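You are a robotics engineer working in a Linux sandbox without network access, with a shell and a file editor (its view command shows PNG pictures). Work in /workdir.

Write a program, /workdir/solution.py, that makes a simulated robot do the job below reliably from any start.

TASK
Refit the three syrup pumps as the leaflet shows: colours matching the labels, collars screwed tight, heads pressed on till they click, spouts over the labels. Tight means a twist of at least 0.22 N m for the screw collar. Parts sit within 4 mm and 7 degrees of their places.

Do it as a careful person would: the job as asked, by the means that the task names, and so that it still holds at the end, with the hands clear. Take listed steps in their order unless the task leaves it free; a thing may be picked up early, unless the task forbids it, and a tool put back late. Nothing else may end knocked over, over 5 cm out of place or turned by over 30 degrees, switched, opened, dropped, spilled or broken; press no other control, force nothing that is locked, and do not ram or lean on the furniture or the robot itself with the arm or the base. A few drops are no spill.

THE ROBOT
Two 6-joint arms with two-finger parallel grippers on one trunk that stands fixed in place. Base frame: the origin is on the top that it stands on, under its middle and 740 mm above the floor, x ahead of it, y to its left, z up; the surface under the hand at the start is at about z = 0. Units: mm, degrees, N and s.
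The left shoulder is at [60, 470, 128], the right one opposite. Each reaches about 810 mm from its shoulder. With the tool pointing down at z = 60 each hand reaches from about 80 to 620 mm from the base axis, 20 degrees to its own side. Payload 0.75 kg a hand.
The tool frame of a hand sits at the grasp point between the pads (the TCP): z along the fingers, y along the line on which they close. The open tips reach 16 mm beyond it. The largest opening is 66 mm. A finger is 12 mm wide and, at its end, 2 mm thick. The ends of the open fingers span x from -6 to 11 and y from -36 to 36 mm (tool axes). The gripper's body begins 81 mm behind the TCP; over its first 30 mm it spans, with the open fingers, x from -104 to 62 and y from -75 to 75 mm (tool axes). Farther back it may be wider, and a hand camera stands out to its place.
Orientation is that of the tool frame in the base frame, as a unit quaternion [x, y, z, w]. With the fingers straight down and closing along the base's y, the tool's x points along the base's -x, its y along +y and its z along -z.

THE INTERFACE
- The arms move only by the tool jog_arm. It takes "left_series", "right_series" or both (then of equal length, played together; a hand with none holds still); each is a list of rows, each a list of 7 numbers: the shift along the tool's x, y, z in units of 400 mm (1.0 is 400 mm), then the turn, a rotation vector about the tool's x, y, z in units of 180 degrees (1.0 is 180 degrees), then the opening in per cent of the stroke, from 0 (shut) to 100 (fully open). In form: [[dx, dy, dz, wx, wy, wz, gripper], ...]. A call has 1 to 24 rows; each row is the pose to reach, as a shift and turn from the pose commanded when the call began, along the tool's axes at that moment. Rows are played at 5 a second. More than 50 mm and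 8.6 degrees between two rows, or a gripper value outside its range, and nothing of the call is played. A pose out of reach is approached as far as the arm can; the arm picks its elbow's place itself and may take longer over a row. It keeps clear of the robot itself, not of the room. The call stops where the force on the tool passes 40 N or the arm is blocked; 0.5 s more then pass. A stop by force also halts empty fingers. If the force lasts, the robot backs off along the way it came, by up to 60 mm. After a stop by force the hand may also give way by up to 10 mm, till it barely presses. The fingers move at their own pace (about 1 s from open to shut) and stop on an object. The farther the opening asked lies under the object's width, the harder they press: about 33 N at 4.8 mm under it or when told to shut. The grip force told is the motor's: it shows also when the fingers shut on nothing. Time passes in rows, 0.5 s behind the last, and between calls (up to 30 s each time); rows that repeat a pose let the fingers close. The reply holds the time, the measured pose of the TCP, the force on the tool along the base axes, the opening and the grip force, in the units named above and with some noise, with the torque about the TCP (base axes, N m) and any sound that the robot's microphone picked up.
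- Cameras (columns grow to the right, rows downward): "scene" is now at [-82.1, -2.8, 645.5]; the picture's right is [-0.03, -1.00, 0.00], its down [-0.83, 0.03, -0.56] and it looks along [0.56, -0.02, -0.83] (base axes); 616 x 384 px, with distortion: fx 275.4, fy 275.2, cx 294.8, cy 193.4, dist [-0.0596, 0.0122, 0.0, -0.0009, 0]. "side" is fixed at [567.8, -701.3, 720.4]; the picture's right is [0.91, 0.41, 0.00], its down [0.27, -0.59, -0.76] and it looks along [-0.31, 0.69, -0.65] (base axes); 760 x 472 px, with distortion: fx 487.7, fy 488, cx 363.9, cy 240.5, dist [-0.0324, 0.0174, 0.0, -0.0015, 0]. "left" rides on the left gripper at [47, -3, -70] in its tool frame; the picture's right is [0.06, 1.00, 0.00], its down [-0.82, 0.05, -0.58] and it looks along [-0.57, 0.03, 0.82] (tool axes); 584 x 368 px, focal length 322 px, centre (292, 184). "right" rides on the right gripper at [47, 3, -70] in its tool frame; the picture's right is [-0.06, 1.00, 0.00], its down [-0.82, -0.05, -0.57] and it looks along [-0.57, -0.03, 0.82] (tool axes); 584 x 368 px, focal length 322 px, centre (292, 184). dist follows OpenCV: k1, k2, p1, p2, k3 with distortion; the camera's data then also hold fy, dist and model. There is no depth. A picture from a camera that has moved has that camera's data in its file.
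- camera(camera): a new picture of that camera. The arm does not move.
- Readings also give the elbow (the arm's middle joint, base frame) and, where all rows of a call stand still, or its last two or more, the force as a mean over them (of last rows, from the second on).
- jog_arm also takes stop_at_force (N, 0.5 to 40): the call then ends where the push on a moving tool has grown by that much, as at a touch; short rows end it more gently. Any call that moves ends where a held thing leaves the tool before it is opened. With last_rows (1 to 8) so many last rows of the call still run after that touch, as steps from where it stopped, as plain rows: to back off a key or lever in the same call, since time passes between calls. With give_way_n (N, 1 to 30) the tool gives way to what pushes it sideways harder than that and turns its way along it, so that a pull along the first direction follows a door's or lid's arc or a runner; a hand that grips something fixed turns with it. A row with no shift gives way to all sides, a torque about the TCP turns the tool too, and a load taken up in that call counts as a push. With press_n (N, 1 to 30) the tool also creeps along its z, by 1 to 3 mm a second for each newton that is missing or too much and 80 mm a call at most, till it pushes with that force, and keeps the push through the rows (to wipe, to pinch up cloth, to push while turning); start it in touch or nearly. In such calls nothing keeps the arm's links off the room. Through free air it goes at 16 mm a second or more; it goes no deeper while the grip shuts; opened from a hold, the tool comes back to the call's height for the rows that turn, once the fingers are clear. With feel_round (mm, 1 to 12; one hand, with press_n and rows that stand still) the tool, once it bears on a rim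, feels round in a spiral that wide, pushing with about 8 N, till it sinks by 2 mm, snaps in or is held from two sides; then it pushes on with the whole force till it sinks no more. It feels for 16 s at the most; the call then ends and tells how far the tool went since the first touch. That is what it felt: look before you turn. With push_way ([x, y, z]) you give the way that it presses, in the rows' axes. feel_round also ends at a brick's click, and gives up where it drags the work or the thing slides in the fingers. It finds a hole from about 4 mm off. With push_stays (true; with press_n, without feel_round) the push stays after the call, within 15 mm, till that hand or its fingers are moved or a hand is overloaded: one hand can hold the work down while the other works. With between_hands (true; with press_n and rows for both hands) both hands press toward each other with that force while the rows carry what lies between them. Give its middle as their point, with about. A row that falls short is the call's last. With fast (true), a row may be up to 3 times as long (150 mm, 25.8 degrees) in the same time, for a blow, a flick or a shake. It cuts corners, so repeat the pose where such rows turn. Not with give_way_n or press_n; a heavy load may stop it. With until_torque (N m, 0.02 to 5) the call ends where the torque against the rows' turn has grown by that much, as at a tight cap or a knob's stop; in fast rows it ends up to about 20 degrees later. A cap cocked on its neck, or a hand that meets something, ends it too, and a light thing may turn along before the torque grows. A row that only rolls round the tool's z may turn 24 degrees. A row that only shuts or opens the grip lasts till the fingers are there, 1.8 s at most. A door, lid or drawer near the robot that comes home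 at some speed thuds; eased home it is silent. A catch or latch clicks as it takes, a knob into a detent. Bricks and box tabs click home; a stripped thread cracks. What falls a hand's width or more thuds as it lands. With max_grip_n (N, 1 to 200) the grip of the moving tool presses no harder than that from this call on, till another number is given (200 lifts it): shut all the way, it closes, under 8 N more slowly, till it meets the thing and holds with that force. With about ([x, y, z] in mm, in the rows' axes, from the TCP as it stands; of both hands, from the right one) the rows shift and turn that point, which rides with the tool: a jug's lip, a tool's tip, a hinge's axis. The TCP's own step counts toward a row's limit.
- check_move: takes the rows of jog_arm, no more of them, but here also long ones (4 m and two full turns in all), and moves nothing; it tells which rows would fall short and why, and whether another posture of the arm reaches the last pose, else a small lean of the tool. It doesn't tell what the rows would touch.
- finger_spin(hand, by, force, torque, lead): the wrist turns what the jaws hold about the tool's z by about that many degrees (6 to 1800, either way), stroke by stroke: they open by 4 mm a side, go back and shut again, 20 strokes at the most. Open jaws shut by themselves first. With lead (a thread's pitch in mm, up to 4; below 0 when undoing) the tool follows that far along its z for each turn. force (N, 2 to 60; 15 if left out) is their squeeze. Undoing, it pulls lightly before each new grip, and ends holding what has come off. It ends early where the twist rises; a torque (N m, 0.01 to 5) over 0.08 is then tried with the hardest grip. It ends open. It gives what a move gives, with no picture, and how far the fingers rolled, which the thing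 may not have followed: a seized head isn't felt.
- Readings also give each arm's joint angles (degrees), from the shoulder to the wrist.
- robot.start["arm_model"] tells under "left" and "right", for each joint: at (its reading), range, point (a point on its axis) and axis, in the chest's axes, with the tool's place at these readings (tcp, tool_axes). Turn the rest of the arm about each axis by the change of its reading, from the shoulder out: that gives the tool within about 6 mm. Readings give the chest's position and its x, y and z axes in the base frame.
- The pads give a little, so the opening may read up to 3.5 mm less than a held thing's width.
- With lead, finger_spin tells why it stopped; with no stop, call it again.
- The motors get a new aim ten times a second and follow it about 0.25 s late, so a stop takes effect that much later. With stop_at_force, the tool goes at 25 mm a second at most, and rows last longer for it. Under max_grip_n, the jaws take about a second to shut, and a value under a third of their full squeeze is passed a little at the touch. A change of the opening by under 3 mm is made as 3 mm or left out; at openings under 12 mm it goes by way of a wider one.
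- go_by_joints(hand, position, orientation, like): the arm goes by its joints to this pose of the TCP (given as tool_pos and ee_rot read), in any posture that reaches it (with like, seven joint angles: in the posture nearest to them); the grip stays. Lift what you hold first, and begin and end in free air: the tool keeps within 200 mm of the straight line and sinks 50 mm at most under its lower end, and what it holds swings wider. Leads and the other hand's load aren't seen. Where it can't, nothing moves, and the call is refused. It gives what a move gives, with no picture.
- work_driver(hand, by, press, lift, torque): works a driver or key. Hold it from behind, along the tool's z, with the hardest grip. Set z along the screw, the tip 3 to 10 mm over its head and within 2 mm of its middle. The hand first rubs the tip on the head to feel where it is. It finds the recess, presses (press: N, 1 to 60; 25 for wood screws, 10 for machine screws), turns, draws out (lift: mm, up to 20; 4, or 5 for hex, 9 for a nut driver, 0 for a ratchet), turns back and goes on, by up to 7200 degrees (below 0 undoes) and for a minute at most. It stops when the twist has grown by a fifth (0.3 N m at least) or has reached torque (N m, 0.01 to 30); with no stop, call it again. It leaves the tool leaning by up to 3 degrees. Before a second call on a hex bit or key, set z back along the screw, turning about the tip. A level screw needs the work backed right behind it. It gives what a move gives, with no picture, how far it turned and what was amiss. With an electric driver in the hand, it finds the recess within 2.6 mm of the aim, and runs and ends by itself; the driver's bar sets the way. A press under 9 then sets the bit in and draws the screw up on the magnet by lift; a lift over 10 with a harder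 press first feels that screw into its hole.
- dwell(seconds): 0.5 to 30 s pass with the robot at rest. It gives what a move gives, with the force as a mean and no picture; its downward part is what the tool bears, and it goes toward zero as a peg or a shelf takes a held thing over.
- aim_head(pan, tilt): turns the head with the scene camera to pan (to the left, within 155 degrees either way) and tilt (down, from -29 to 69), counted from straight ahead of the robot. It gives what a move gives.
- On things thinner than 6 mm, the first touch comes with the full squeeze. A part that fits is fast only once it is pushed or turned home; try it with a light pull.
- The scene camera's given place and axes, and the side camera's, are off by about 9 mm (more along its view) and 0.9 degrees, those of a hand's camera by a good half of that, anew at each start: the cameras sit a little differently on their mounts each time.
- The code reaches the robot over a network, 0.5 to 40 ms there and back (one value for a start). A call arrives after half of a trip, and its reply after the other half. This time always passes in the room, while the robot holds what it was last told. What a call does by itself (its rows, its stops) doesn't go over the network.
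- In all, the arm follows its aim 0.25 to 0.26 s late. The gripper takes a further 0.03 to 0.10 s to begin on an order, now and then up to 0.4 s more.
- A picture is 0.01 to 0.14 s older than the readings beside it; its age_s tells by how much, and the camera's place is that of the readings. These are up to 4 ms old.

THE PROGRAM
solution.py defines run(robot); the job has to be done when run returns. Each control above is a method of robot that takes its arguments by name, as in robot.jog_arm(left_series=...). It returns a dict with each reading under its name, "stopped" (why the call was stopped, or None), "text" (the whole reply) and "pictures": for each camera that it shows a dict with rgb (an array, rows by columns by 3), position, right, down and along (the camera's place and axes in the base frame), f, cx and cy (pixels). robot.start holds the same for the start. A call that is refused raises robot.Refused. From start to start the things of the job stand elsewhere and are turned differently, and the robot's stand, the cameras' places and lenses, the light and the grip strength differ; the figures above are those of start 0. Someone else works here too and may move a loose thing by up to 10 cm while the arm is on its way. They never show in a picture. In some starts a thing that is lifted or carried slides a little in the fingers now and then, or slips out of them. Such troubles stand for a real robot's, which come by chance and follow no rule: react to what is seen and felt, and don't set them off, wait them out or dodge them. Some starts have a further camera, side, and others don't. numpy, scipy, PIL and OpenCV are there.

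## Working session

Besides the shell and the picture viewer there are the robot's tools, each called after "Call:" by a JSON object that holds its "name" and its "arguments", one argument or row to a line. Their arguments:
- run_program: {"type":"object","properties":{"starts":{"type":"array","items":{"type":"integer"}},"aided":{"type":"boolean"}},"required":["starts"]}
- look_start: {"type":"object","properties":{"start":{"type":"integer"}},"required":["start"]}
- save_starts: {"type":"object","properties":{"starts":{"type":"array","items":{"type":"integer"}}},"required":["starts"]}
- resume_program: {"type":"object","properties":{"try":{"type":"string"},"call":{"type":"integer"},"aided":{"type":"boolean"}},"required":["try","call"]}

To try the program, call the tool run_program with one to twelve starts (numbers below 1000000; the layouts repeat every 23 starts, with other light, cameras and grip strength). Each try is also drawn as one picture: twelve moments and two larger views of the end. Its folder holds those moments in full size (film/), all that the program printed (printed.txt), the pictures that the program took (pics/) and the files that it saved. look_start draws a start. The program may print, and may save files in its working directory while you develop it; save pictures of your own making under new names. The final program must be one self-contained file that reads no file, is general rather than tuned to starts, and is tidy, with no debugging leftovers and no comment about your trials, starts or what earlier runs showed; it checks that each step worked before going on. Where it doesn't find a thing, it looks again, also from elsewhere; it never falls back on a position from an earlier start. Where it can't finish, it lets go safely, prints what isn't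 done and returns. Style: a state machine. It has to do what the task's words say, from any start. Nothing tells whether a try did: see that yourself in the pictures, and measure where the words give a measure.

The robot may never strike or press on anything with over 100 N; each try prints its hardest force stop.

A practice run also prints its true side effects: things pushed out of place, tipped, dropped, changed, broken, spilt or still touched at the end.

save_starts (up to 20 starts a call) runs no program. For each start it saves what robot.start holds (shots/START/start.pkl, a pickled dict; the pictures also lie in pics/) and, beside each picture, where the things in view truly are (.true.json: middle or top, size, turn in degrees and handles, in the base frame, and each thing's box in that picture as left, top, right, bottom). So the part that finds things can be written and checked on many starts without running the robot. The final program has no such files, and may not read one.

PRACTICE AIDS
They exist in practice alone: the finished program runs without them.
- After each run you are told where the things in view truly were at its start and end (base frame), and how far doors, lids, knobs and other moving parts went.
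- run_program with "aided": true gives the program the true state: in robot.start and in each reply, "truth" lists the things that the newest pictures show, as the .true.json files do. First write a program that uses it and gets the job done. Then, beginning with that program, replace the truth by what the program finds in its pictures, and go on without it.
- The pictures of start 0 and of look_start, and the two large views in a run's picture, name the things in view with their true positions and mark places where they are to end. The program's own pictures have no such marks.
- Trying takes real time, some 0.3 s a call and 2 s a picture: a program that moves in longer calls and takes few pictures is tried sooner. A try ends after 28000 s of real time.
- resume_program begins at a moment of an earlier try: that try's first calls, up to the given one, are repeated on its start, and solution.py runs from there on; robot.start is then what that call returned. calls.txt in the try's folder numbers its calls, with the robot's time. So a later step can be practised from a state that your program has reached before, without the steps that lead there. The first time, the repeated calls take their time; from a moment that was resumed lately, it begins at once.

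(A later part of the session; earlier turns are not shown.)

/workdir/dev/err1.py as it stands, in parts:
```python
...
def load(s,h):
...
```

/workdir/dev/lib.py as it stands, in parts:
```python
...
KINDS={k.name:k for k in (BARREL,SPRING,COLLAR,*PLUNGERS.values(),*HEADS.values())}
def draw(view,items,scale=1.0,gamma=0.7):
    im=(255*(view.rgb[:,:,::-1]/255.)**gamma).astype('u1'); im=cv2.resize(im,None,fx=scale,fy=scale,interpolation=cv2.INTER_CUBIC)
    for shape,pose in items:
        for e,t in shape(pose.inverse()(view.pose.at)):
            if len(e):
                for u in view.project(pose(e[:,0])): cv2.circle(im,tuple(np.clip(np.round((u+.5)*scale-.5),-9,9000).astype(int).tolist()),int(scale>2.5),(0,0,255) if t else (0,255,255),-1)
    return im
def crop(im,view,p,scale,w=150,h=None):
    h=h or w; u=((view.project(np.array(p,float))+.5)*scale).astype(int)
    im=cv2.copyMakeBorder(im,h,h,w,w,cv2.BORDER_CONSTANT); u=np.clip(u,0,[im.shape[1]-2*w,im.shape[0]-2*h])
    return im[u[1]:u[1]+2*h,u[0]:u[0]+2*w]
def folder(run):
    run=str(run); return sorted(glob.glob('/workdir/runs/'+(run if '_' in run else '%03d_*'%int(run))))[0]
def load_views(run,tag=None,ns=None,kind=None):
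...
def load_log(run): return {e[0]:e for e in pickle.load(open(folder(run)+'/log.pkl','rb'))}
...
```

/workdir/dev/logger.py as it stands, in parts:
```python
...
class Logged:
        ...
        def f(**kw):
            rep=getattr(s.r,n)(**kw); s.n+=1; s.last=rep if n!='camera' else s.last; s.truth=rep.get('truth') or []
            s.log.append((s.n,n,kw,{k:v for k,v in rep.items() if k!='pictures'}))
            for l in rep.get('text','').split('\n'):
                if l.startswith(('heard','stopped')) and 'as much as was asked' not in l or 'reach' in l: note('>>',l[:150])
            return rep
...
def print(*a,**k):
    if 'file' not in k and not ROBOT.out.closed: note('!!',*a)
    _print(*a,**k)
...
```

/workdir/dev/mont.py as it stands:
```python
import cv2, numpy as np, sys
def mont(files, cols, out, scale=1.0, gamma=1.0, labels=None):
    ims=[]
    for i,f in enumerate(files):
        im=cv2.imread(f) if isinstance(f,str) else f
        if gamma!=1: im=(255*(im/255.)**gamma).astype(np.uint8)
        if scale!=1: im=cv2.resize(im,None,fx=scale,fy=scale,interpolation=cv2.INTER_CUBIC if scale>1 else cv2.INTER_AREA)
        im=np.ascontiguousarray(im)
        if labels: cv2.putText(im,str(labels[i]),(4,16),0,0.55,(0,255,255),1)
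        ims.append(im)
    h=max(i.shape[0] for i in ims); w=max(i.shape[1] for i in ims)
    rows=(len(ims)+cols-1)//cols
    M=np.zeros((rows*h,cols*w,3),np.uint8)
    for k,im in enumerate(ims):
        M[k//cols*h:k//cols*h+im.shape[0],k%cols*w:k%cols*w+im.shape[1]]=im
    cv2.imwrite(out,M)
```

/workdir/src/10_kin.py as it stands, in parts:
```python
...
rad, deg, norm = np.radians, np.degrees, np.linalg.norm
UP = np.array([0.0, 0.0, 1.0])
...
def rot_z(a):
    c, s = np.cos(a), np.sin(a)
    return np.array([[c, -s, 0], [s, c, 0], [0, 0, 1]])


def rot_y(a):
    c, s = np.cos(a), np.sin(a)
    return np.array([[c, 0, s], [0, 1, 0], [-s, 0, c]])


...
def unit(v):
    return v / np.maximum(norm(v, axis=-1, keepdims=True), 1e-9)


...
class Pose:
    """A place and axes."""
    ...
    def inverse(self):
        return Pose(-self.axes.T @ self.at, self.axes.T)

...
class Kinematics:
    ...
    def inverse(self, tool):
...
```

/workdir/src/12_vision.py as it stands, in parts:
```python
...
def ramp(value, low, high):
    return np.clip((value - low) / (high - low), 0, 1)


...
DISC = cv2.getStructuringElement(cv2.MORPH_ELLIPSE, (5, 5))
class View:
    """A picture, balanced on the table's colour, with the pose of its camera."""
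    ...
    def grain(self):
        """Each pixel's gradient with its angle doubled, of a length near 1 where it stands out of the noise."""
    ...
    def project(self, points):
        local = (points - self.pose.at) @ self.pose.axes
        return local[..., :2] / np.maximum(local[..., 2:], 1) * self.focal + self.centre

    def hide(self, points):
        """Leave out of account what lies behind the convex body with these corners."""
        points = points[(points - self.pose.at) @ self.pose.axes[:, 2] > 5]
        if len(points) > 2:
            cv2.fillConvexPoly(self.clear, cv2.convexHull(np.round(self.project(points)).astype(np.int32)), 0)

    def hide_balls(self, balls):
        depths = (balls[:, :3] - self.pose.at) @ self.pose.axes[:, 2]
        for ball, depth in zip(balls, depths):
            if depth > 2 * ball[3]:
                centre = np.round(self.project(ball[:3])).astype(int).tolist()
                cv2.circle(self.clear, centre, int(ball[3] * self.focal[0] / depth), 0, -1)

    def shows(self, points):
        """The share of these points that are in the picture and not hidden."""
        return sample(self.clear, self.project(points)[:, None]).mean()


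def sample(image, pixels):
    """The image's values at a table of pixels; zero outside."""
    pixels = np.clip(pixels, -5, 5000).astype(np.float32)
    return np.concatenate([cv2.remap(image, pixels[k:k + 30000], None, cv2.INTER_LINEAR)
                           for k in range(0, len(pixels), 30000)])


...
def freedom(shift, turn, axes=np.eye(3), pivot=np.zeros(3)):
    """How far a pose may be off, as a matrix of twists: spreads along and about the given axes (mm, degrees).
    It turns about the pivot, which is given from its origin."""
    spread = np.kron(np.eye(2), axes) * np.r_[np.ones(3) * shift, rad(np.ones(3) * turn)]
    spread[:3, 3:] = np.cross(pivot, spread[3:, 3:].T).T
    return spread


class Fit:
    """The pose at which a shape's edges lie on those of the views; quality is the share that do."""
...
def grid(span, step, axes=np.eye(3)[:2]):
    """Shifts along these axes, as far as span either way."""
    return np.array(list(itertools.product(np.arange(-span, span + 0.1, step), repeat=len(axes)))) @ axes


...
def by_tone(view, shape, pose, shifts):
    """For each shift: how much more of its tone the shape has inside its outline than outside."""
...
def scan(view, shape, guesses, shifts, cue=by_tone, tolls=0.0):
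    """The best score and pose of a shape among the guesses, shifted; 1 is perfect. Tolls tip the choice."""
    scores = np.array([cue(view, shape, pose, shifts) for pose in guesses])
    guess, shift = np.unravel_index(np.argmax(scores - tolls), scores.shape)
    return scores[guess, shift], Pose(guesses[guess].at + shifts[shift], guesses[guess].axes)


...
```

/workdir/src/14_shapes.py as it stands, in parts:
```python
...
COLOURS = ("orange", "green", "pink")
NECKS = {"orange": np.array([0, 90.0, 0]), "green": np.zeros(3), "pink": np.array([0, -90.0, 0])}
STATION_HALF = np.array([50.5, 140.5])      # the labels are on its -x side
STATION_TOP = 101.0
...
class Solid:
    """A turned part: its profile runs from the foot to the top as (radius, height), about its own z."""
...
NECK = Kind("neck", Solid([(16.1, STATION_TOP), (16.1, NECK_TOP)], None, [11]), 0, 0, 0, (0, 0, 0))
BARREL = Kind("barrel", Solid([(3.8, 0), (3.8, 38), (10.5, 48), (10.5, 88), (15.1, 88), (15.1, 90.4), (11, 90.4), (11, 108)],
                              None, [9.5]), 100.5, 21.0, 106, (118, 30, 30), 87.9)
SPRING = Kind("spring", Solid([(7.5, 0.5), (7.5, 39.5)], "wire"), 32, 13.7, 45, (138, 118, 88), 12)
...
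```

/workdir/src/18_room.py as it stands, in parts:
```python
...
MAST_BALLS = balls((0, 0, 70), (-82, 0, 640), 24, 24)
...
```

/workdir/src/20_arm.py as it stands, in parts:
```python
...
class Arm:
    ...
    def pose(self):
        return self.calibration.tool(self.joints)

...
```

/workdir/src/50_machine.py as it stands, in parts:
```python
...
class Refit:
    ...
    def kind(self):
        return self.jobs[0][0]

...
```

```bash
cd /workdir/dev; cat > dd.py <<'EOF'
from lib import *
def drops(runs=('020_start4','020_start5','020_start7','020_start8'),kind=''):
    for run in runs:
        for d in pickle.load(open(folder(run)+'/drops.pkl','rb')):
            if kind in d['kind'] and d['truth'] and d['n']:
                d['run']=run; d['views']=load_views(run,ns=d['n']); d['c']=np.array(d['truth']['centre'],float); d['k']=KINDS[d['kind']]; yield d
if __name__=='__main__':
    ims=[]
    for d in drops(kind=sys.argv[1]):
        for v in d['views'][:int(sys.argv[2])]:
            im=crop(draw(v,[],1.0,0.7),v,d['c'],1.0,int(sys.argv[3]),int(sys.argv[3])); ims.append(im)
    mont(ims,int(sys.argv[4]),'m1.png')
EOF
python3 dd.py barrel 3 110 6; python3 - <<'EOF'
from lib import *
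Q=sum((pickle.load(open(f'/workdir/runs/020_start{k}/checks.pkl','rb')) for k in(4,5,7,8)),[])
print(len(Q)); import collections
print(collections.Counter(re.sub(r'[\d.]+','N',t)[:150] for _,_,t in Q).most_common(6))
for lo in range(-40,60,10):
    print(lo,[(int(deg(q[2])),'X' if 'body' in t else '.') for q,c,t in sorted(Q,key=lambda e:e[0][2]) if lo<=c<lo+10][:40])
EOF
```

```text
280
[('every row is in reach', 177), ("right hand would fall short: row N (row N: the arm would meet the robot's body; short by N mm and N degrees; no clear posture reaches the last pose fr", 85), ('right hand would fall short: row N (row N: joint N at its end (N is at the shoulder); short by N mm and N degrees; another posture of the arm reaches ', 13), ('right hand would fall short: row N, N (row N: joint N at its end (N is at the shoulder); short by N mm and N degrees; another posture of the arm reach', 3), ("right hand would fall short: row N (row N: the arm would meet the robot's body; short by N mm and N degrees; another posture of the arm reaches the la", 2)]
-40 [(155, 'X'), (157, 'X'), (158, 'X'), (158, 'X'), (160, 'X'), (161, 'X'), (162, 'X'), (164, 'X'), (165, 'X')]
-30 [(153, 'X'), (154, 'X'), (155, 'X'), (157, '.'), (157, '.'), (158, 'X'), (158, 'X'), (158, 'X'), (158, 'X'), (159, 'X'), (159, '.'), (160, 'X'), (161, 'X'), (162, 'X'), (163, 'X'), (166, 'X'), (166, '.'), (167, 'X'), (168, 'X'), (171, 'X')]
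-20 [(149, 'X'), (151, '.'), (151, 'X'), (152, 'X'), (152, 'X'), (153, 'X'), (153, 'X'), (153, 'X'), (154, 'X'), (154, 'X'), (154, 'X'), (154, 'X'), (154, 'X'), (154, 'X'), (154, 'X'), (155, 'X'), (155, 'X'), (155, 'X'), (155, '.'), (155, '.'), (156, 'X'), (156, 'X'), (159, 'X'), (159, 'X'), (160, '.'), (160, '.'), (161, '.'), (161, '.'), (163, '.')]
-10 [(147, '.'), (147, 'X'), (149, 'X'), (149, 'X'), (149, '.'), (150, 'X'), (150, '.'), (150, '.'), (151, 'X'), (151, '.'), (151, 'X'), (152, '.'), (152, 'X'), (153, 'X'), (153, 'X'), (153, 'X'), (153, '.'), (153, 'X'), (153, 'X'), (154, 'X'), (154, 'X'), (154, '.'), (154, '.'), (155, '.'), (155, 'X'), (155, 'X'), (155, 'X'), (155, 'X'), (155, '.'), (156, '.'), (157, '.'), (157, '.'), (158, '.'), (159, '.'), (160, '.'), (163, '.'), (165, 'X')]
0 [(145, 'X'), (147, '.'), (147, '.'), (147, '.'), (148, '.'), (149, '.'), (150, '.'), (150, '.'), (150, '.'), (150, '.'), (150, 'X'), (150, '.'), (151, '.'), (151, '.'), (151, '.'), (151, '.'), (151, '.'), (151, '.'), (152, '.'), (154, '.'), (154, '.'), (154, '.'), (154, 'X'), (154, '.'), (155, '.'), (156, '.'), (156, '.'), (156, 'X'), (158, '.'), (158, '.'), (159, '.'), (159, '.'), (162, '.'), (162, '.')]
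10 [(143, '.'), (144, '.'), (144, 'X'), (144, '.'), (145, '.'), (145, '.'), (146, 'X'), (146, '.'), (147, '.'), (148, '.'), (148, '.'), (148, '.'), (148, '.'), (149, '.'), (149, '.'), (149, '.'), (150, '.'), (150, '.'), (150, '.'), (151, '.'), (151, '.'), (151, '.'), (151, '.'), (153, '.'), (154, '.'), (156, '.'), (157, '.'), (158, '.'), (158, '.'), (159, '.'), (159, '.'), (160, '.'), (162, '.'), (162, '.'), (166, '.')]
20 [(138, '.'), (142, '.'), (143, '.'), (143, '.'), (143, '.'), (144, '.'), (144, '.'), (144, '.'), (144, '.'), (145, '.'), (145, '.'), (145, '.'), (145, '.'), (146, '.'), (146, '.'), (146, '.'), (146, '.'), (147, '.'), (147, '.'), (147, '.'), (148, '.'), (148, '.'), (148, '.'), (148, '.'), (148, '.'), (148, '.'), (149, '.'), (149, '.'), (150, '.'), (151, '.'), (152, '.'), (152, '.'), (153, '.'), (154, '.'), (154, '.'), (156, '.'), (163, '.'), (163, '.'), (163, '.')]
30 [(139, '.'), (140, '.'), (140, '.'), (141, '.'), (142, '.'), (142, '.'), (142, '.'), (142, '.'), (143, '.'), (143, '.'), (143, '.'), (143, '.'), (144, '.'), (144, '.'), (144, '.'), (144, '.'), (144, '.'), (144, '.'), (145, '.'), (145, '.'), (145, '.'), (146, '.'), (146, '.'), (146, '.'), (146, '.'), (147, '.'), (148, '.'), (148, '.'), (148, '.'), (149, '.'), (150, '.'), (153, '.'), (156, '.'), (161, '.')]
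40 [(148, '.'), (149, '.'), (149, '.'), (149, '.'), (149, '.'), (150, '.'), (153, '.'), (153, '.'), (153, '.'), (156, '.')]
50 [(148, '.'), (150, '.'), (150, '.'), (151, '.'), (151, '.'), (152, '.'), (152, '.'), (154, '.'), (157, '.')]
```

View /workdir/dev/m1.png

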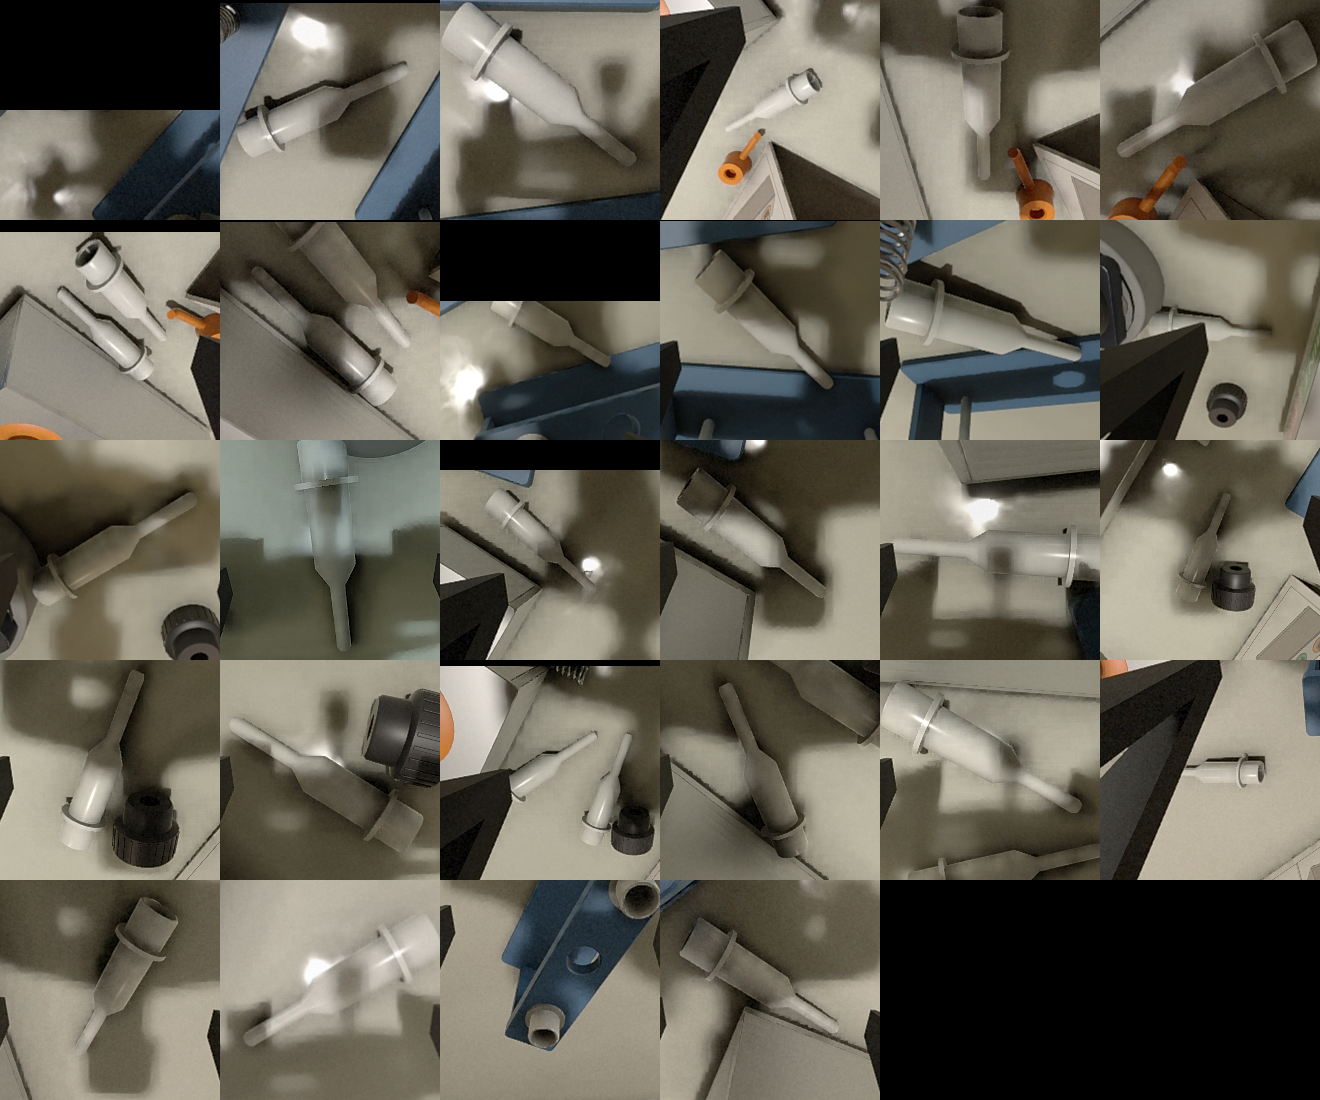

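```bash
cd /workdir/dev; python3 dd.py spring 3 70 9; cp m1.png m2.png; python3 dd.py head 3 80 8
```

```text
(no output)
```

View /workdir/dev/m2.png

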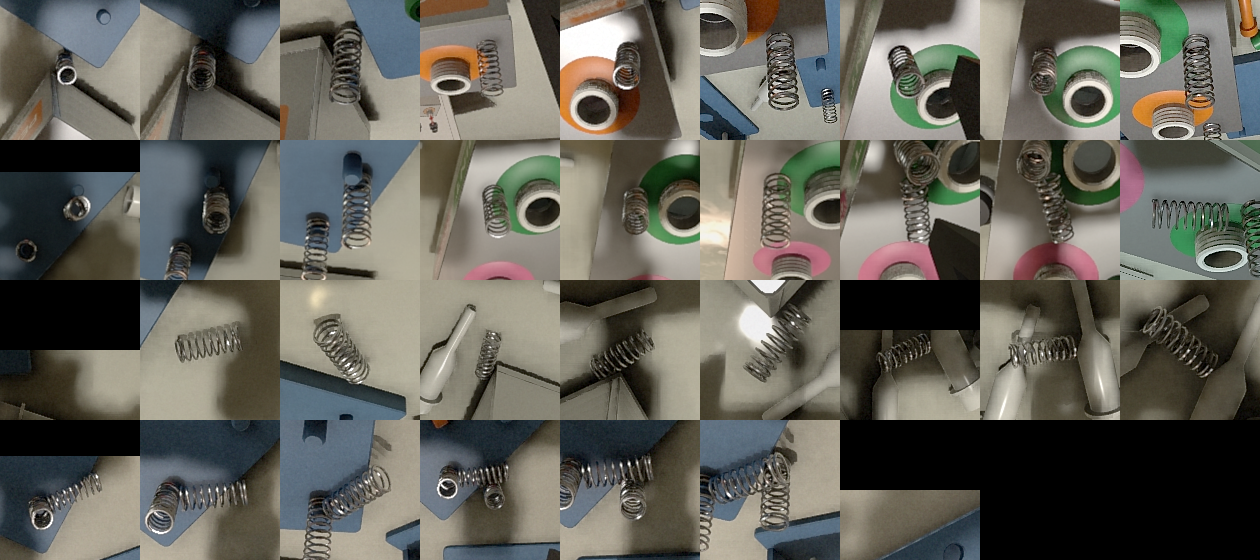

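View /workdir/dev/m1.png

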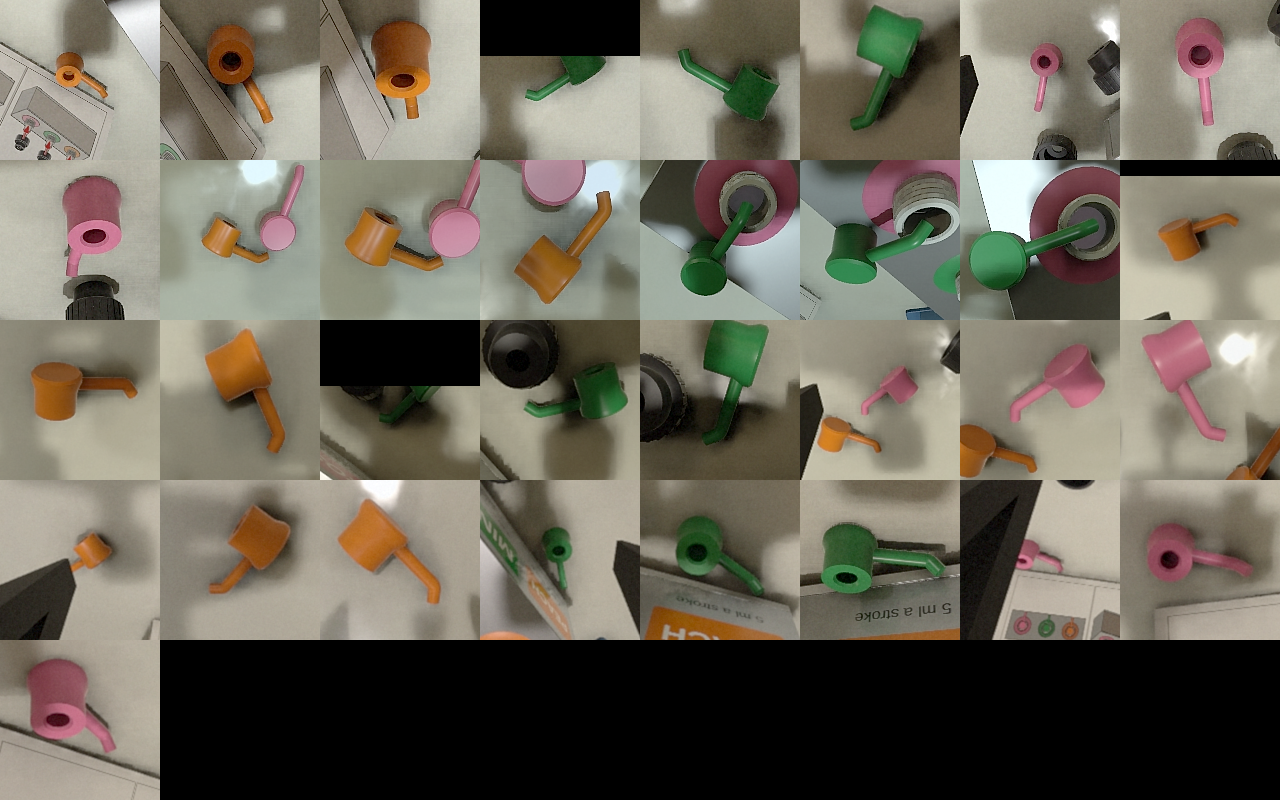

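```bash
cd /workdir/dev
cat > f1.py <<'EOF'
from dd import *
RESTS={'barrel':[(83,0)],'spring':[(0,0),(90,0)],'plunger':[(0,0),(94,0)],'collar':[(0,0),(90,0),(112,0),(180,0)],'head':[(0,0),(84,78),(84,-78),(180,0)]}
def rests(kind):
    sh=kind.shape; out=[]; mid=sh.height/2*UP
    for tilt,spin in RESTS[kind.name.split()[-1]]:
        ax=rot_y(rad(tilt))@rot_z(rad(spin)); p=Pose(-ax@mid,ax); p.at[2]-=p(sh.skin)[:,2].min()
        n=1 if tilt%180==0 and not sh.spout else int(2*np.pi*norm(sh.skin-mid,axis=1).max()/6)
        out+=[Pose(axes=rot_z(2*np.pi*k/n))*p for k in range(n)]
    return out
_tone=View.tone
def tone(self,name):
    if name=='edges':
        if name not in self.tones: self.tones[name]=cv2.dilate(ramp(norm(self.grain(),axis=2),0.4,0.8),DISC,iterations=2).astype(np.float32)
        return self.tones[name]
    return _tone(self,name)
View.tone=tone
def truths(d,v):
    L=d.setdefault('L',load_log(d['run'])); return L[v.n][3]['truth']
if __name__=='__main__':
    ims=[]
    for d in drops(kind=sys.argv[1]):
        for v in d['views'][:1]:
            t=v.tone(d['k'].shape.tone or 'edges'); ims+=[draw(v,[],.55),cv2.resize(np.dstack([255*t*v.clear]*3).astype('u1'),None,fx=.55,fy=.55)]
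    mont(ims,4,'m1.png')
EOF
python3 f1.py barrel; cp m1.png m2.png; python3 f1.py spring
```

```text
(no output)
```

View /workdir/dev/m2.png

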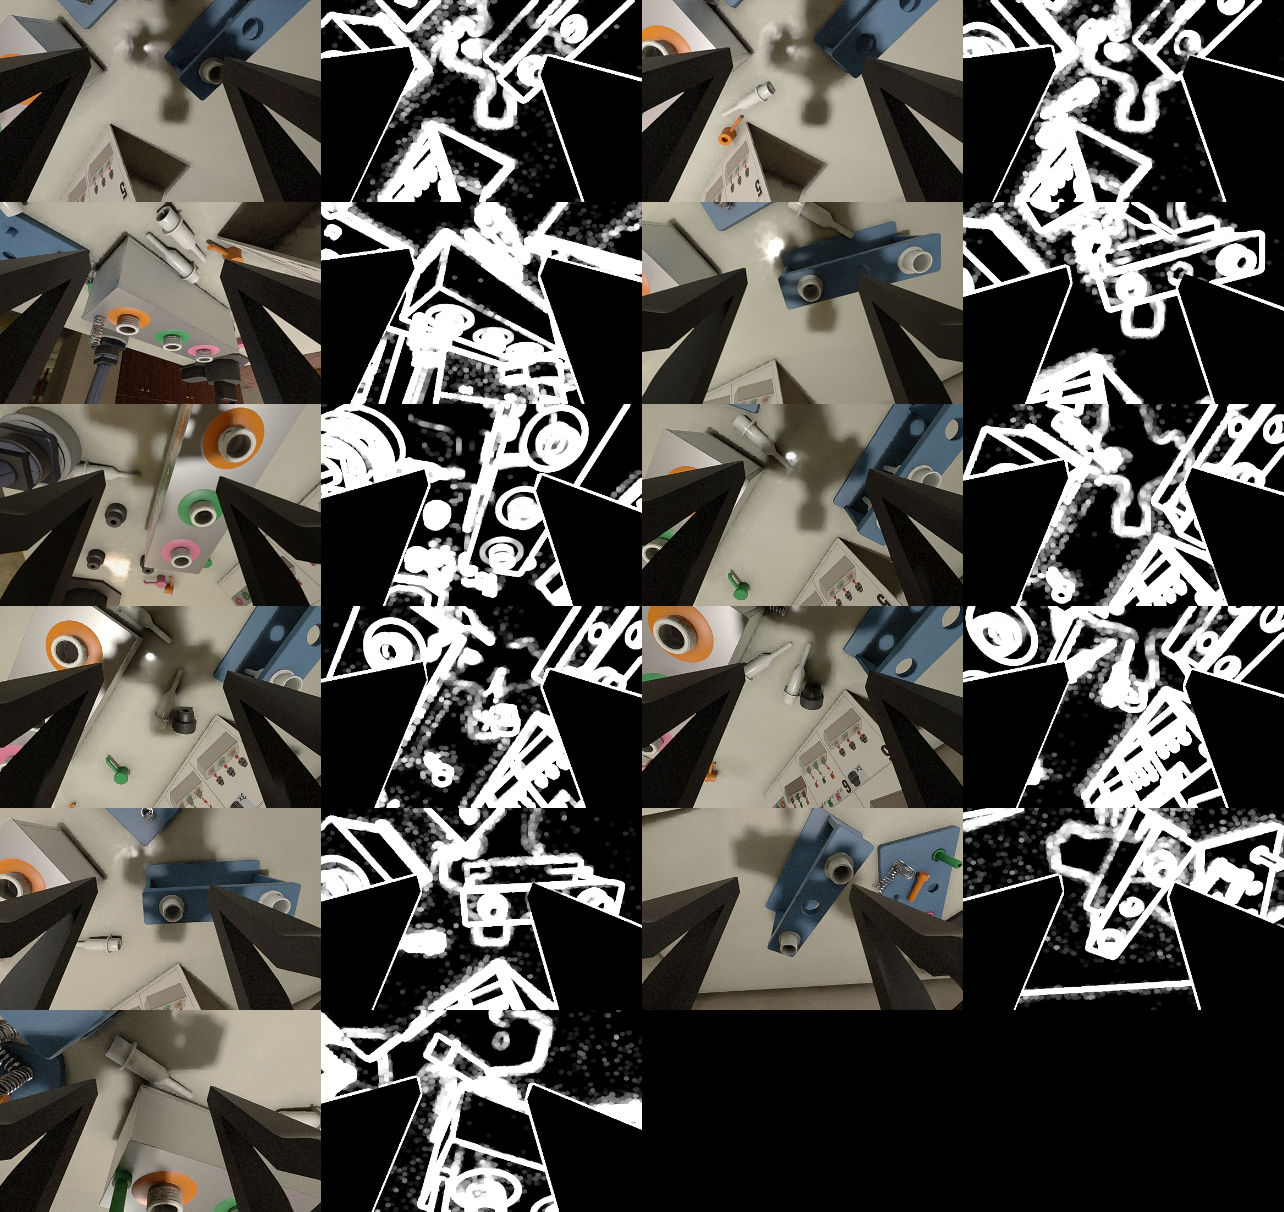

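View /workdir/dev/m1.png

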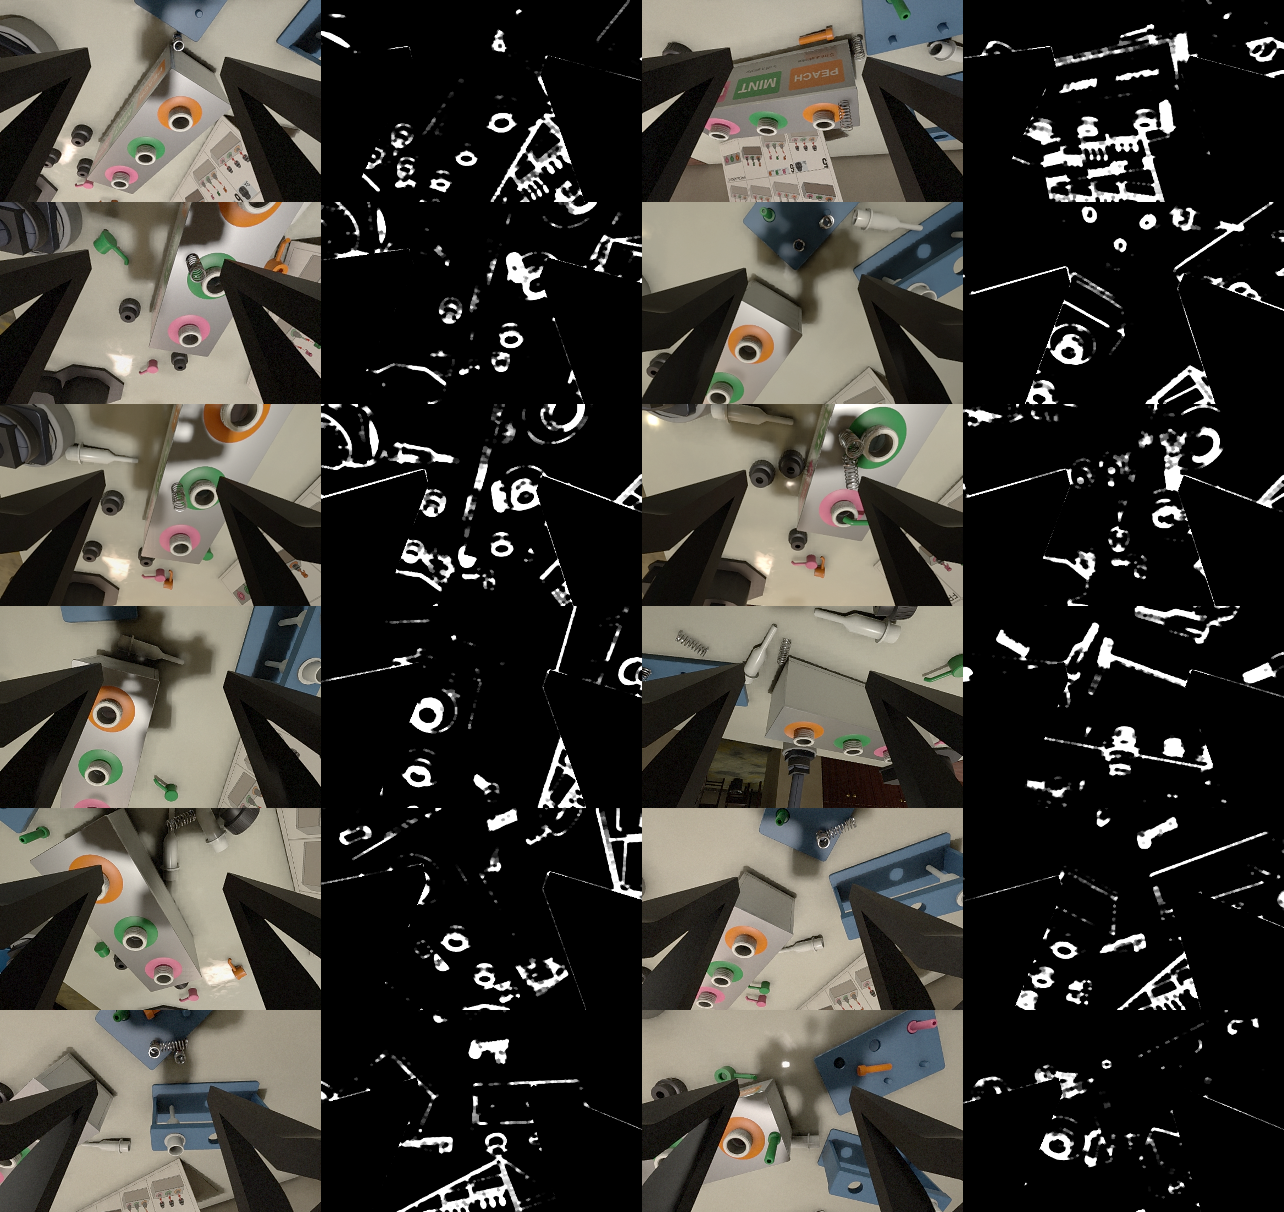

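```bash
cd /workdir/dev; cat > f2.py <<'EOF'
from f1 import *
COIL=Solid([(7.0,z) for z in np.linspace(0.5,39.5,14)],None)
def by_grain(view, shape, pose, shifts, most=90):
    edges = np.vstack([edges for edges, _ in shape(pose.inverse()(view.pose.at))])
    edges=edges[::1+len(edges)//most]
    points = pose(edges[:, 0])
    right, down = unit(view.project(points + 0.1 * edges[:, 1] @ pose.axes.T) - view.project(points)).T
    pixels = view.project(points + shifts[:, None])
    clear = sample(view.clear, pixels)
    along = np.sum(sample(view.grain(), pixels) * np.c_[down ** 2 - right ** 2, -2 * right * down], 2)
    return np.sum(along * clear, 1) / np.maximum(clear.sum(1), 0.7 * len(edges))
def parts(view,kind,pose,shifts):
    g=by_grain(view,COIL if kind is SPRING else kind.shape,pose,shifts)
    return g,(by_tone(view,kind.shape,pose,shifts) if kind.shape.tone else g)
def cue(view,kind,pose,shifts): return np.mean(parts(view,kind,pose,shifts),0)
def hide_known(d,v,high):
    v=copy.copy(v); v.clear=v.clear.copy()
    v.hide_balls(np.vstack([MAST_BALLS,[0,0,30,55],[60,470,40,75],[60,-470,40,75]]))
    if not high: v.hide(v.station(np.array(list(itertools.product(*zip(-STATION_HALF-1,STATION_HALF+1),(0,STATION_TOP))))))
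    for c in COLOURS: v.hide((v.station*Pose(NECKS[c]))(NECK.shape.skin))
    for t in truths(d,v):
        c=np.array(t['centre'],float)
        if norm(c-d['c'])>8 and max(t['size'])<120 and t['name']==d['truth']['name']:
            if t['tilt']<3: v.hide(c+np.array([[r*np.cos(a),r*np.sin(a),z] for r in [t['size'][0]*.6] for a in np.arange(8)*.785 for z in(-t['size'][2]/2,t['size'][2]/2)]))
    return v
def tiles(v,kind,h):
    T=80; out=[]; R=rests(kind); sh=grid(T/2,2.5)
    for x in np.arange(-100,600,T):
        for y in np.arange(-560,561,T):
            c=np.array([x,y,h],float); pts=c+sh+10*UP
            if h>50:
                ok=(abs(v.station.inverse()(pts)[:,:2])<STATION_HALF).all(1)
            else: ok=norm(pts-v.pose.at,axis=1)<450
            px=v.project(pts)[:,None]; ok&=sample(v.clear,px)[:,0]>.5
            if kind.shape.tone: 
                t=cv2.dilate(v.tone(kind.shape.tone)*v.clear,DISC,iterations=3); ok&=sample(t,px)[:,0]>.5
            if ok.sum()<8: continue
            s=sh[ok]; s=np.vstack([s[0],s[0]+[2.5,0,0],s])
            out.append(scan(v,kind,[Pose(c)*r for r in R],s,cue))
    return out
if __name__=='__main__':
  for kn in sys.argv[1:]:
    for d in drops(kind=kn):
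        k=d['k']
        for v in d['views'][:2]:
            t0=time.time(); F=sum((tiles(hide_known(d,v,h>50),k,h) for h in(0,101)),[]); F.sort(key=lambda f:-f[0])
            same=[np.array(t['centre']) for t in truths(d,v) if t['name']==d['truth']['name']]+[d['c']]
            def near(p,c): 
                m=p(k.shape.height/2*UP); return norm(v.project(m)-v.project(c))*norm(c-v.pose.at)/322<25
            tr=[f for f in F if near(f[1],d['c'])]; fa=[f for f in F if not any(near(f[1],c) for c in same)]
            fmt=lambda f:'%.2f (g%.2f t%.2f) %s'%(f[0],*[p[0] for p in parts(v,k,f[1],np.array([[0,0,0],[2.5,0,0]]))],f[1](k.shape.height/2*UP).round())
            print(d['run'][-2:],v.n,k.name[-7:],d['truth']['tilt'],'vis%.1f'%v.shows(d['c']+grid(10,5)),'TRUE',fmt(tr[0]) if tr else '-','| FALSE',fmt(fa[0]) if fa else '-','%.0fs'%(time.time()-t0),flush=True)
EOF
(OMP_NUM_THREADS=1 timeout 550 python3 f2.py barrel > /tmp/a & OMP_NUM_THREADS=1 timeout 550 python3 f2.py spring >/tmp/b; wait); cat /tmp/a /tmp/b
```

```text
t4 149 barrel 83 vis0.0 TRUE - | FALSE 0.39 (g0.36 t0.36) [490.  10.  11.] 18s
t4 151 barrel 83 vis1.0 TRUE 0.37 (g0.34 t0.34) [250. 305.  11.] | FALSE 0.36 (g0.29 t0.29) [392.  37.  11.] 11s
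t4 241 barrel 83 vis1.0 TRUE 0.53 (g0.51 t0.51) [335.  80.  11.] | FALSE 0.39 (g0.36 t0.36) [505. -30.  11.] 14s
t4 243 barrel 83 vis1.0 TRUE 0.28 (g0.27 t0.27) [335.  80.  11.] | FALSE 0.43 (g0.43 t0.43) [ 500. -195.   11.] 11s
t4 335 barrel 83 vis1.0 TRUE - | FALSE 0.42 (g0.40 t0.40) [432. -85.  11.] 11s
t4 337 barrel 83 vis1.0 TRUE 0.28 (g0.23 t0.23) [298.  68.  11.] | FALSE 0.30 (g0.15 t0.15) [365.  32.  11.] 8s
t5 146 barrel 86 vis1.0 TRUE 0.39 (g0.37 t0.37) [320. 335.  11.] | FALSE 0.40 (g0.34 t0.34) [480.  37.  11.] 15s
t5 148 barrel 86 vis1.0 TRUE 0.38 (g0.27 t0.27) [322. 335.  11.] | FALSE 0.32 (g0.26 t0.26) [375. 352.  11.] 12s
t5 250 barrel 83 vis0.7 TRUE 0.35 (g0.29 t0.29) [100. -22.  11.] | FALSE 0.33 (g0.25 t0.25) [ 148. -105.   11.] 18s
t5 252 barrel 83 vis1.0 TRUE 0.50 (g0.46 t0.46) [100. -22.  11.] | FALSE 0.33 (g0.33 t0.33) [ 140. -240.   11.] 15s
t7 148 barrel 83 vis1.0 TRUE 0.35 (g0.40 t0.40) [265. 175.  11.] | FALSE 0.41 (g0.36 t0.36) [252. 223.  11.] 20s
t7 150 barrel 83 vis1.0 TRUE 0.46 (g0.41 t0.41) [265. 175.  11.] | FALSE 0.40 (g0.36 t0.36) [500. 102.  11.] 15s
t7 239 barrel 83 vis1.0 TRUE 0.22 (g0.23 t0.23) [368.  82.  11.] | FALSE 0.33 (g0.27 t0.27) [565. -48.  11.] 19s
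t7 241 barrel 83 vis1.0 TRUE 0.39 (g0.38 t0.38) [370.  82.  11.] | FALSE 0.37 (g0.36 t0.36) [570. -68.  11.] 10s
t7 329 barrel 83 vis1.0 TRUE 0.38 (g0.27 t0.27) [312.  70.  11.] | FALSE 0.32 (g0.28 t0.28) [518. 102.  11.] 15s
t7 331 barrel 83 vis1.0 TRUE 0.30 (g0.27 t0.27) [312.  70.  11.] | FALSE 0.27 (g0.17 t0.17) [345. 123.  11.] 9s
t8 148 barrel 83 vis1.0 TRUE 0.59 (g0.60 t0.60) [362.  40.  11.] | FALSE 0.36 (g0.33 t0.33) [575. 120.  11.] 16s
t8 150 barrel 83 vis1.0 TRUE 0.45 (g0.47 t0.47) [362.  40.  11.] | FALSE 0.31 (g0.12 t0.12) [305.  47.  11.] 12s
t8 254 barrel 0 vis1.0 TRUE 0.25 (g0.25 t0.25) [465. 350.  11.] | FALSE 0.32 (g0.33 t0.33) [400. 172.  11.] 14s
t8 361 barrel 83 vis1.0 TRUE 0.36 (g0.41 t0.41) [308. 130.  11.] | FALSE 0.30 (g0.25 t0.25) [220. 182.  11.] 12s
t4 164 spring 0 vis1.0 TRUE 0.43 (g0.40 t0.60) [190. 150.  19.] | FALSE 0.40 (g0.18 t0.65) [412.  65.   8.] 4s
t4 166 spring 0 vis1.0 TRUE 0.29 (g0.33 t0.30) [190. 150.  19.] | FALSE 0.43 (g0.25 t0.53) [430.  53.   8.] 4s
t4 256 spring 0 vis1.0 TRUE 0.56 (g0.22 t0.86) [208. 122. 120.] | FALSE 0.32 (g0.23 t0.37) [235. 272.   8.] 4s
t4 258 spring 0 vis1.0 TRUE 0.32 (g0.24 t0.43) [205. 120. 120.] | FALSE 0.24 (g0.16 t0.33) [388. -18.   8.] 4s
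t4 349 spring 0 vis1.0 TRUE 0.64 (g0.48 t0.76) [198.  18. 120.] | FALSE 0.33 (g0.13 t0.50) [398.  58.   8.] 3s
t4 351 spring 0 vis1.0 TRUE 0.35 (g0.32 t0.42) [200.  15. 120.] | FALSE 0.31 (g0.16 t0.43) [420.  48.   8.] 3s
t5 169 spring 0 vis1.0 TRUE 0.46 (g0.42 t0.74) [240. 280.  19.] | FALSE 0.56 (g0.52 t0.57) [165. 245.  19.] 4s
t5 171 spring 0 vis1.0 TRUE 0.35 (g0.20 t0.50) [245. 272.  19.] | FALSE 0.36 (g-0.09 t0.83) [472.  45.   8.] 4s
t5 270 spring 0 vis1.0 TRUE 0.60 (g0.32 t0.80) [208.  -2. 120.] | FALSE 0.28 (g0.08 t0.49) [ 190. -132.  108.] 4s
t5 272 spring 0 vis1.0 TRUE 0.50 (g0.29 t0.68) [208.   0. 120.] | FALSE 0.47 (g0.27 t0.62) [ 135. -105.   19.] 5s
t5 411 spring 90 vis1.0 TRUE 0.41 (g0.21 t0.54) [225. -32. 108.] | FALSE 0.25 (g0.21 t0.27) [ 168. -110.    8.] 4s
t5 413 spring 90 vis1.0 TRUE 0.32 (g0.16 t0.43) [225. -32. 108.] | FALSE 0.33 (g0.23 t0.36) [  8. -58.  19.] 4s
t7 169 spring 90 vis0.0 TRUE - | FALSE 0.29 (g0.29 t0.30) [510.  -5.   8.] 4s
t7 171 spring 90 vis1.0 TRUE 0.39 (g0.25 t0.57) [242. 278.   8.] | FALSE 0.41 (g0.20 t0.63) [492.  85.   8.] 4s
t7 254 spring 90 vis1.0 TRUE 0.53 (g0.20 t0.66) [300. 152.  19.] | FALSE 0.32 (g0.20 t0.35) [180.  25. 108.] 5s
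t7 256 spring 90 vis1.0 TRUE 0.53 (g0.29 t0.56) [285. 150.   8.] | FALSE 0.29 (g-0.03 t0.52) [220. 200.   8.] 3s
t7 347 spring 113 vis1.0 TRUE 0.48 (g0.29 t0.67) [350.  90.   8.] | FALSE 0.30 (g0.15 t0.39) [158. 165.  19.] 4s
t7 349 spring 113 vis1.0 TRUE 0.39 (g0.27 t0.56) [340.  88.   8.] | FALSE 0.35 (g0.01 t0.61) [ 488. -120.    8.] 4s
t8 170 spring 90 vis1.0 TRUE 0.40 (g0.13 t0.55) [275. 278.   8.] | FALSE 0.36 (g0.38 t0.05) [195. 250.  19.] 5s
t8 172 spring 90 vis1.0 TRUE 0.47 (g0.17 t0.54) [275. 270.   8.] | FALSE 0.31 (g-0.04 t0.66) [395.  78.   8.] 4s
t8 265 spring 180 vis1.0 TRUE 0.44 (g0.22 t0.46) [275. 278.   8.] | FALSE 0.30 (g-0.23 t0.57) [340.  15.   8.] 5s
t8 267 spring 180 vis1.0 TRUE 0.42 (g0.25 t0.63) [275. 278.   8.] | FALSE 0.31 (g-0.05 t0.64) [395.  78.   8.] 5s
t8 375 spring 90 vis0.0 TRUE - | FALSE 0.60 (g0.53 t0.50) [170. 168.  19.] 5s
```

```bash
cd /workdir/dev; cat > f3.py <<'EOF'
from f2 import *
ims=[]
for d in list(drops(kind='barrel'))[:8]:
    V=d['views'][1:]; k=BARREL
    if not V: continue
    R=rests(k); sh=grid(12,1.5)
    S=np.array([sum(by_grain(v,k.shape,Pose(d['c']*[1,1,0])*r,sh) for v in V) for r in R])/len(V); i,j=np.unravel_index(S.argmax(),S.shape)
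    p=Pose(d['c']*[1,1,0]+sh[j])*R[i]; f=Fit(V,k.shape,p,freedom(3,4,pivot=p.axes@[0,0,54]),(5,3,2,2))
    print(S.max().round(2),f.quality,f.pose([0,0,54]),d['c'],deg(np.arccos(f.pose.axes[2,2])),[by_grain(v,k.shape,f.pose,sh[:1]*0,999)[0].round(2) for v in V])
    v=V[0]; ims.append(crop(draw(v,[(k.shape,f.pose)],2,.6),v,f.pose([0,0,54]),2,200,200))
    g=np.clip(norm(v.grain(),axis=2)*255,0,255).astype('u1'); ims.append(crop(cv2.resize(np.dstack([g]*3),None,fx=2,fy=2),v,f.pose([0,0,54]),2,200,200))
mont(ims[:12],4,'m1.png')
EOF
python3 f3.py
```

```text
0.33 0.7983333333333333 [249.7  305.38  11.6 ] [255. 305.  11.] 83.05073093983503 [np.float64(0.55), np.float64(0.55)]
0.44 0.749613601236476 [336.49  79.23  11.48] [341.  78.  11.] 83.10975571692013 [np.float64(0.62), np.float64(0.56)]
0.37 0.8333333333333334 [300.31  69.01  11.73] [305.  69.  11.] 83.13570113491863 [np.float64(0.54)]
0.34 0.6788617886178862 [321.78 333.29  13.51] [319. 331.  13.] 86.16605870636882 [np.float64(0.61), np.float64(0.52), np.float64(0.57)]
0.5 0.7343485617597293 [100.11 -22.34  11.89] [ 97. -24.  11.] 82.87490310760917 [np.float64(0.5), np.float64(0.58)]
0.4 0.69375 [265.77 174.94  12.05] [270. 174.  11.] 83.29877692817297 [np.float64(0.58), np.float64(0.38)]
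0.33 0.7336683417085427 [369.21  83.22  12.79] [375.  83.  11.] 83.87052561982838 [np.float64(0.52), np.float64(0.56)]
0.29 0.6817420435510888 [313.52  70.89  12.39] [319.  70.  11.] 84.09970063800182 [np.float64(0.51), np.float64(0.42)]
```

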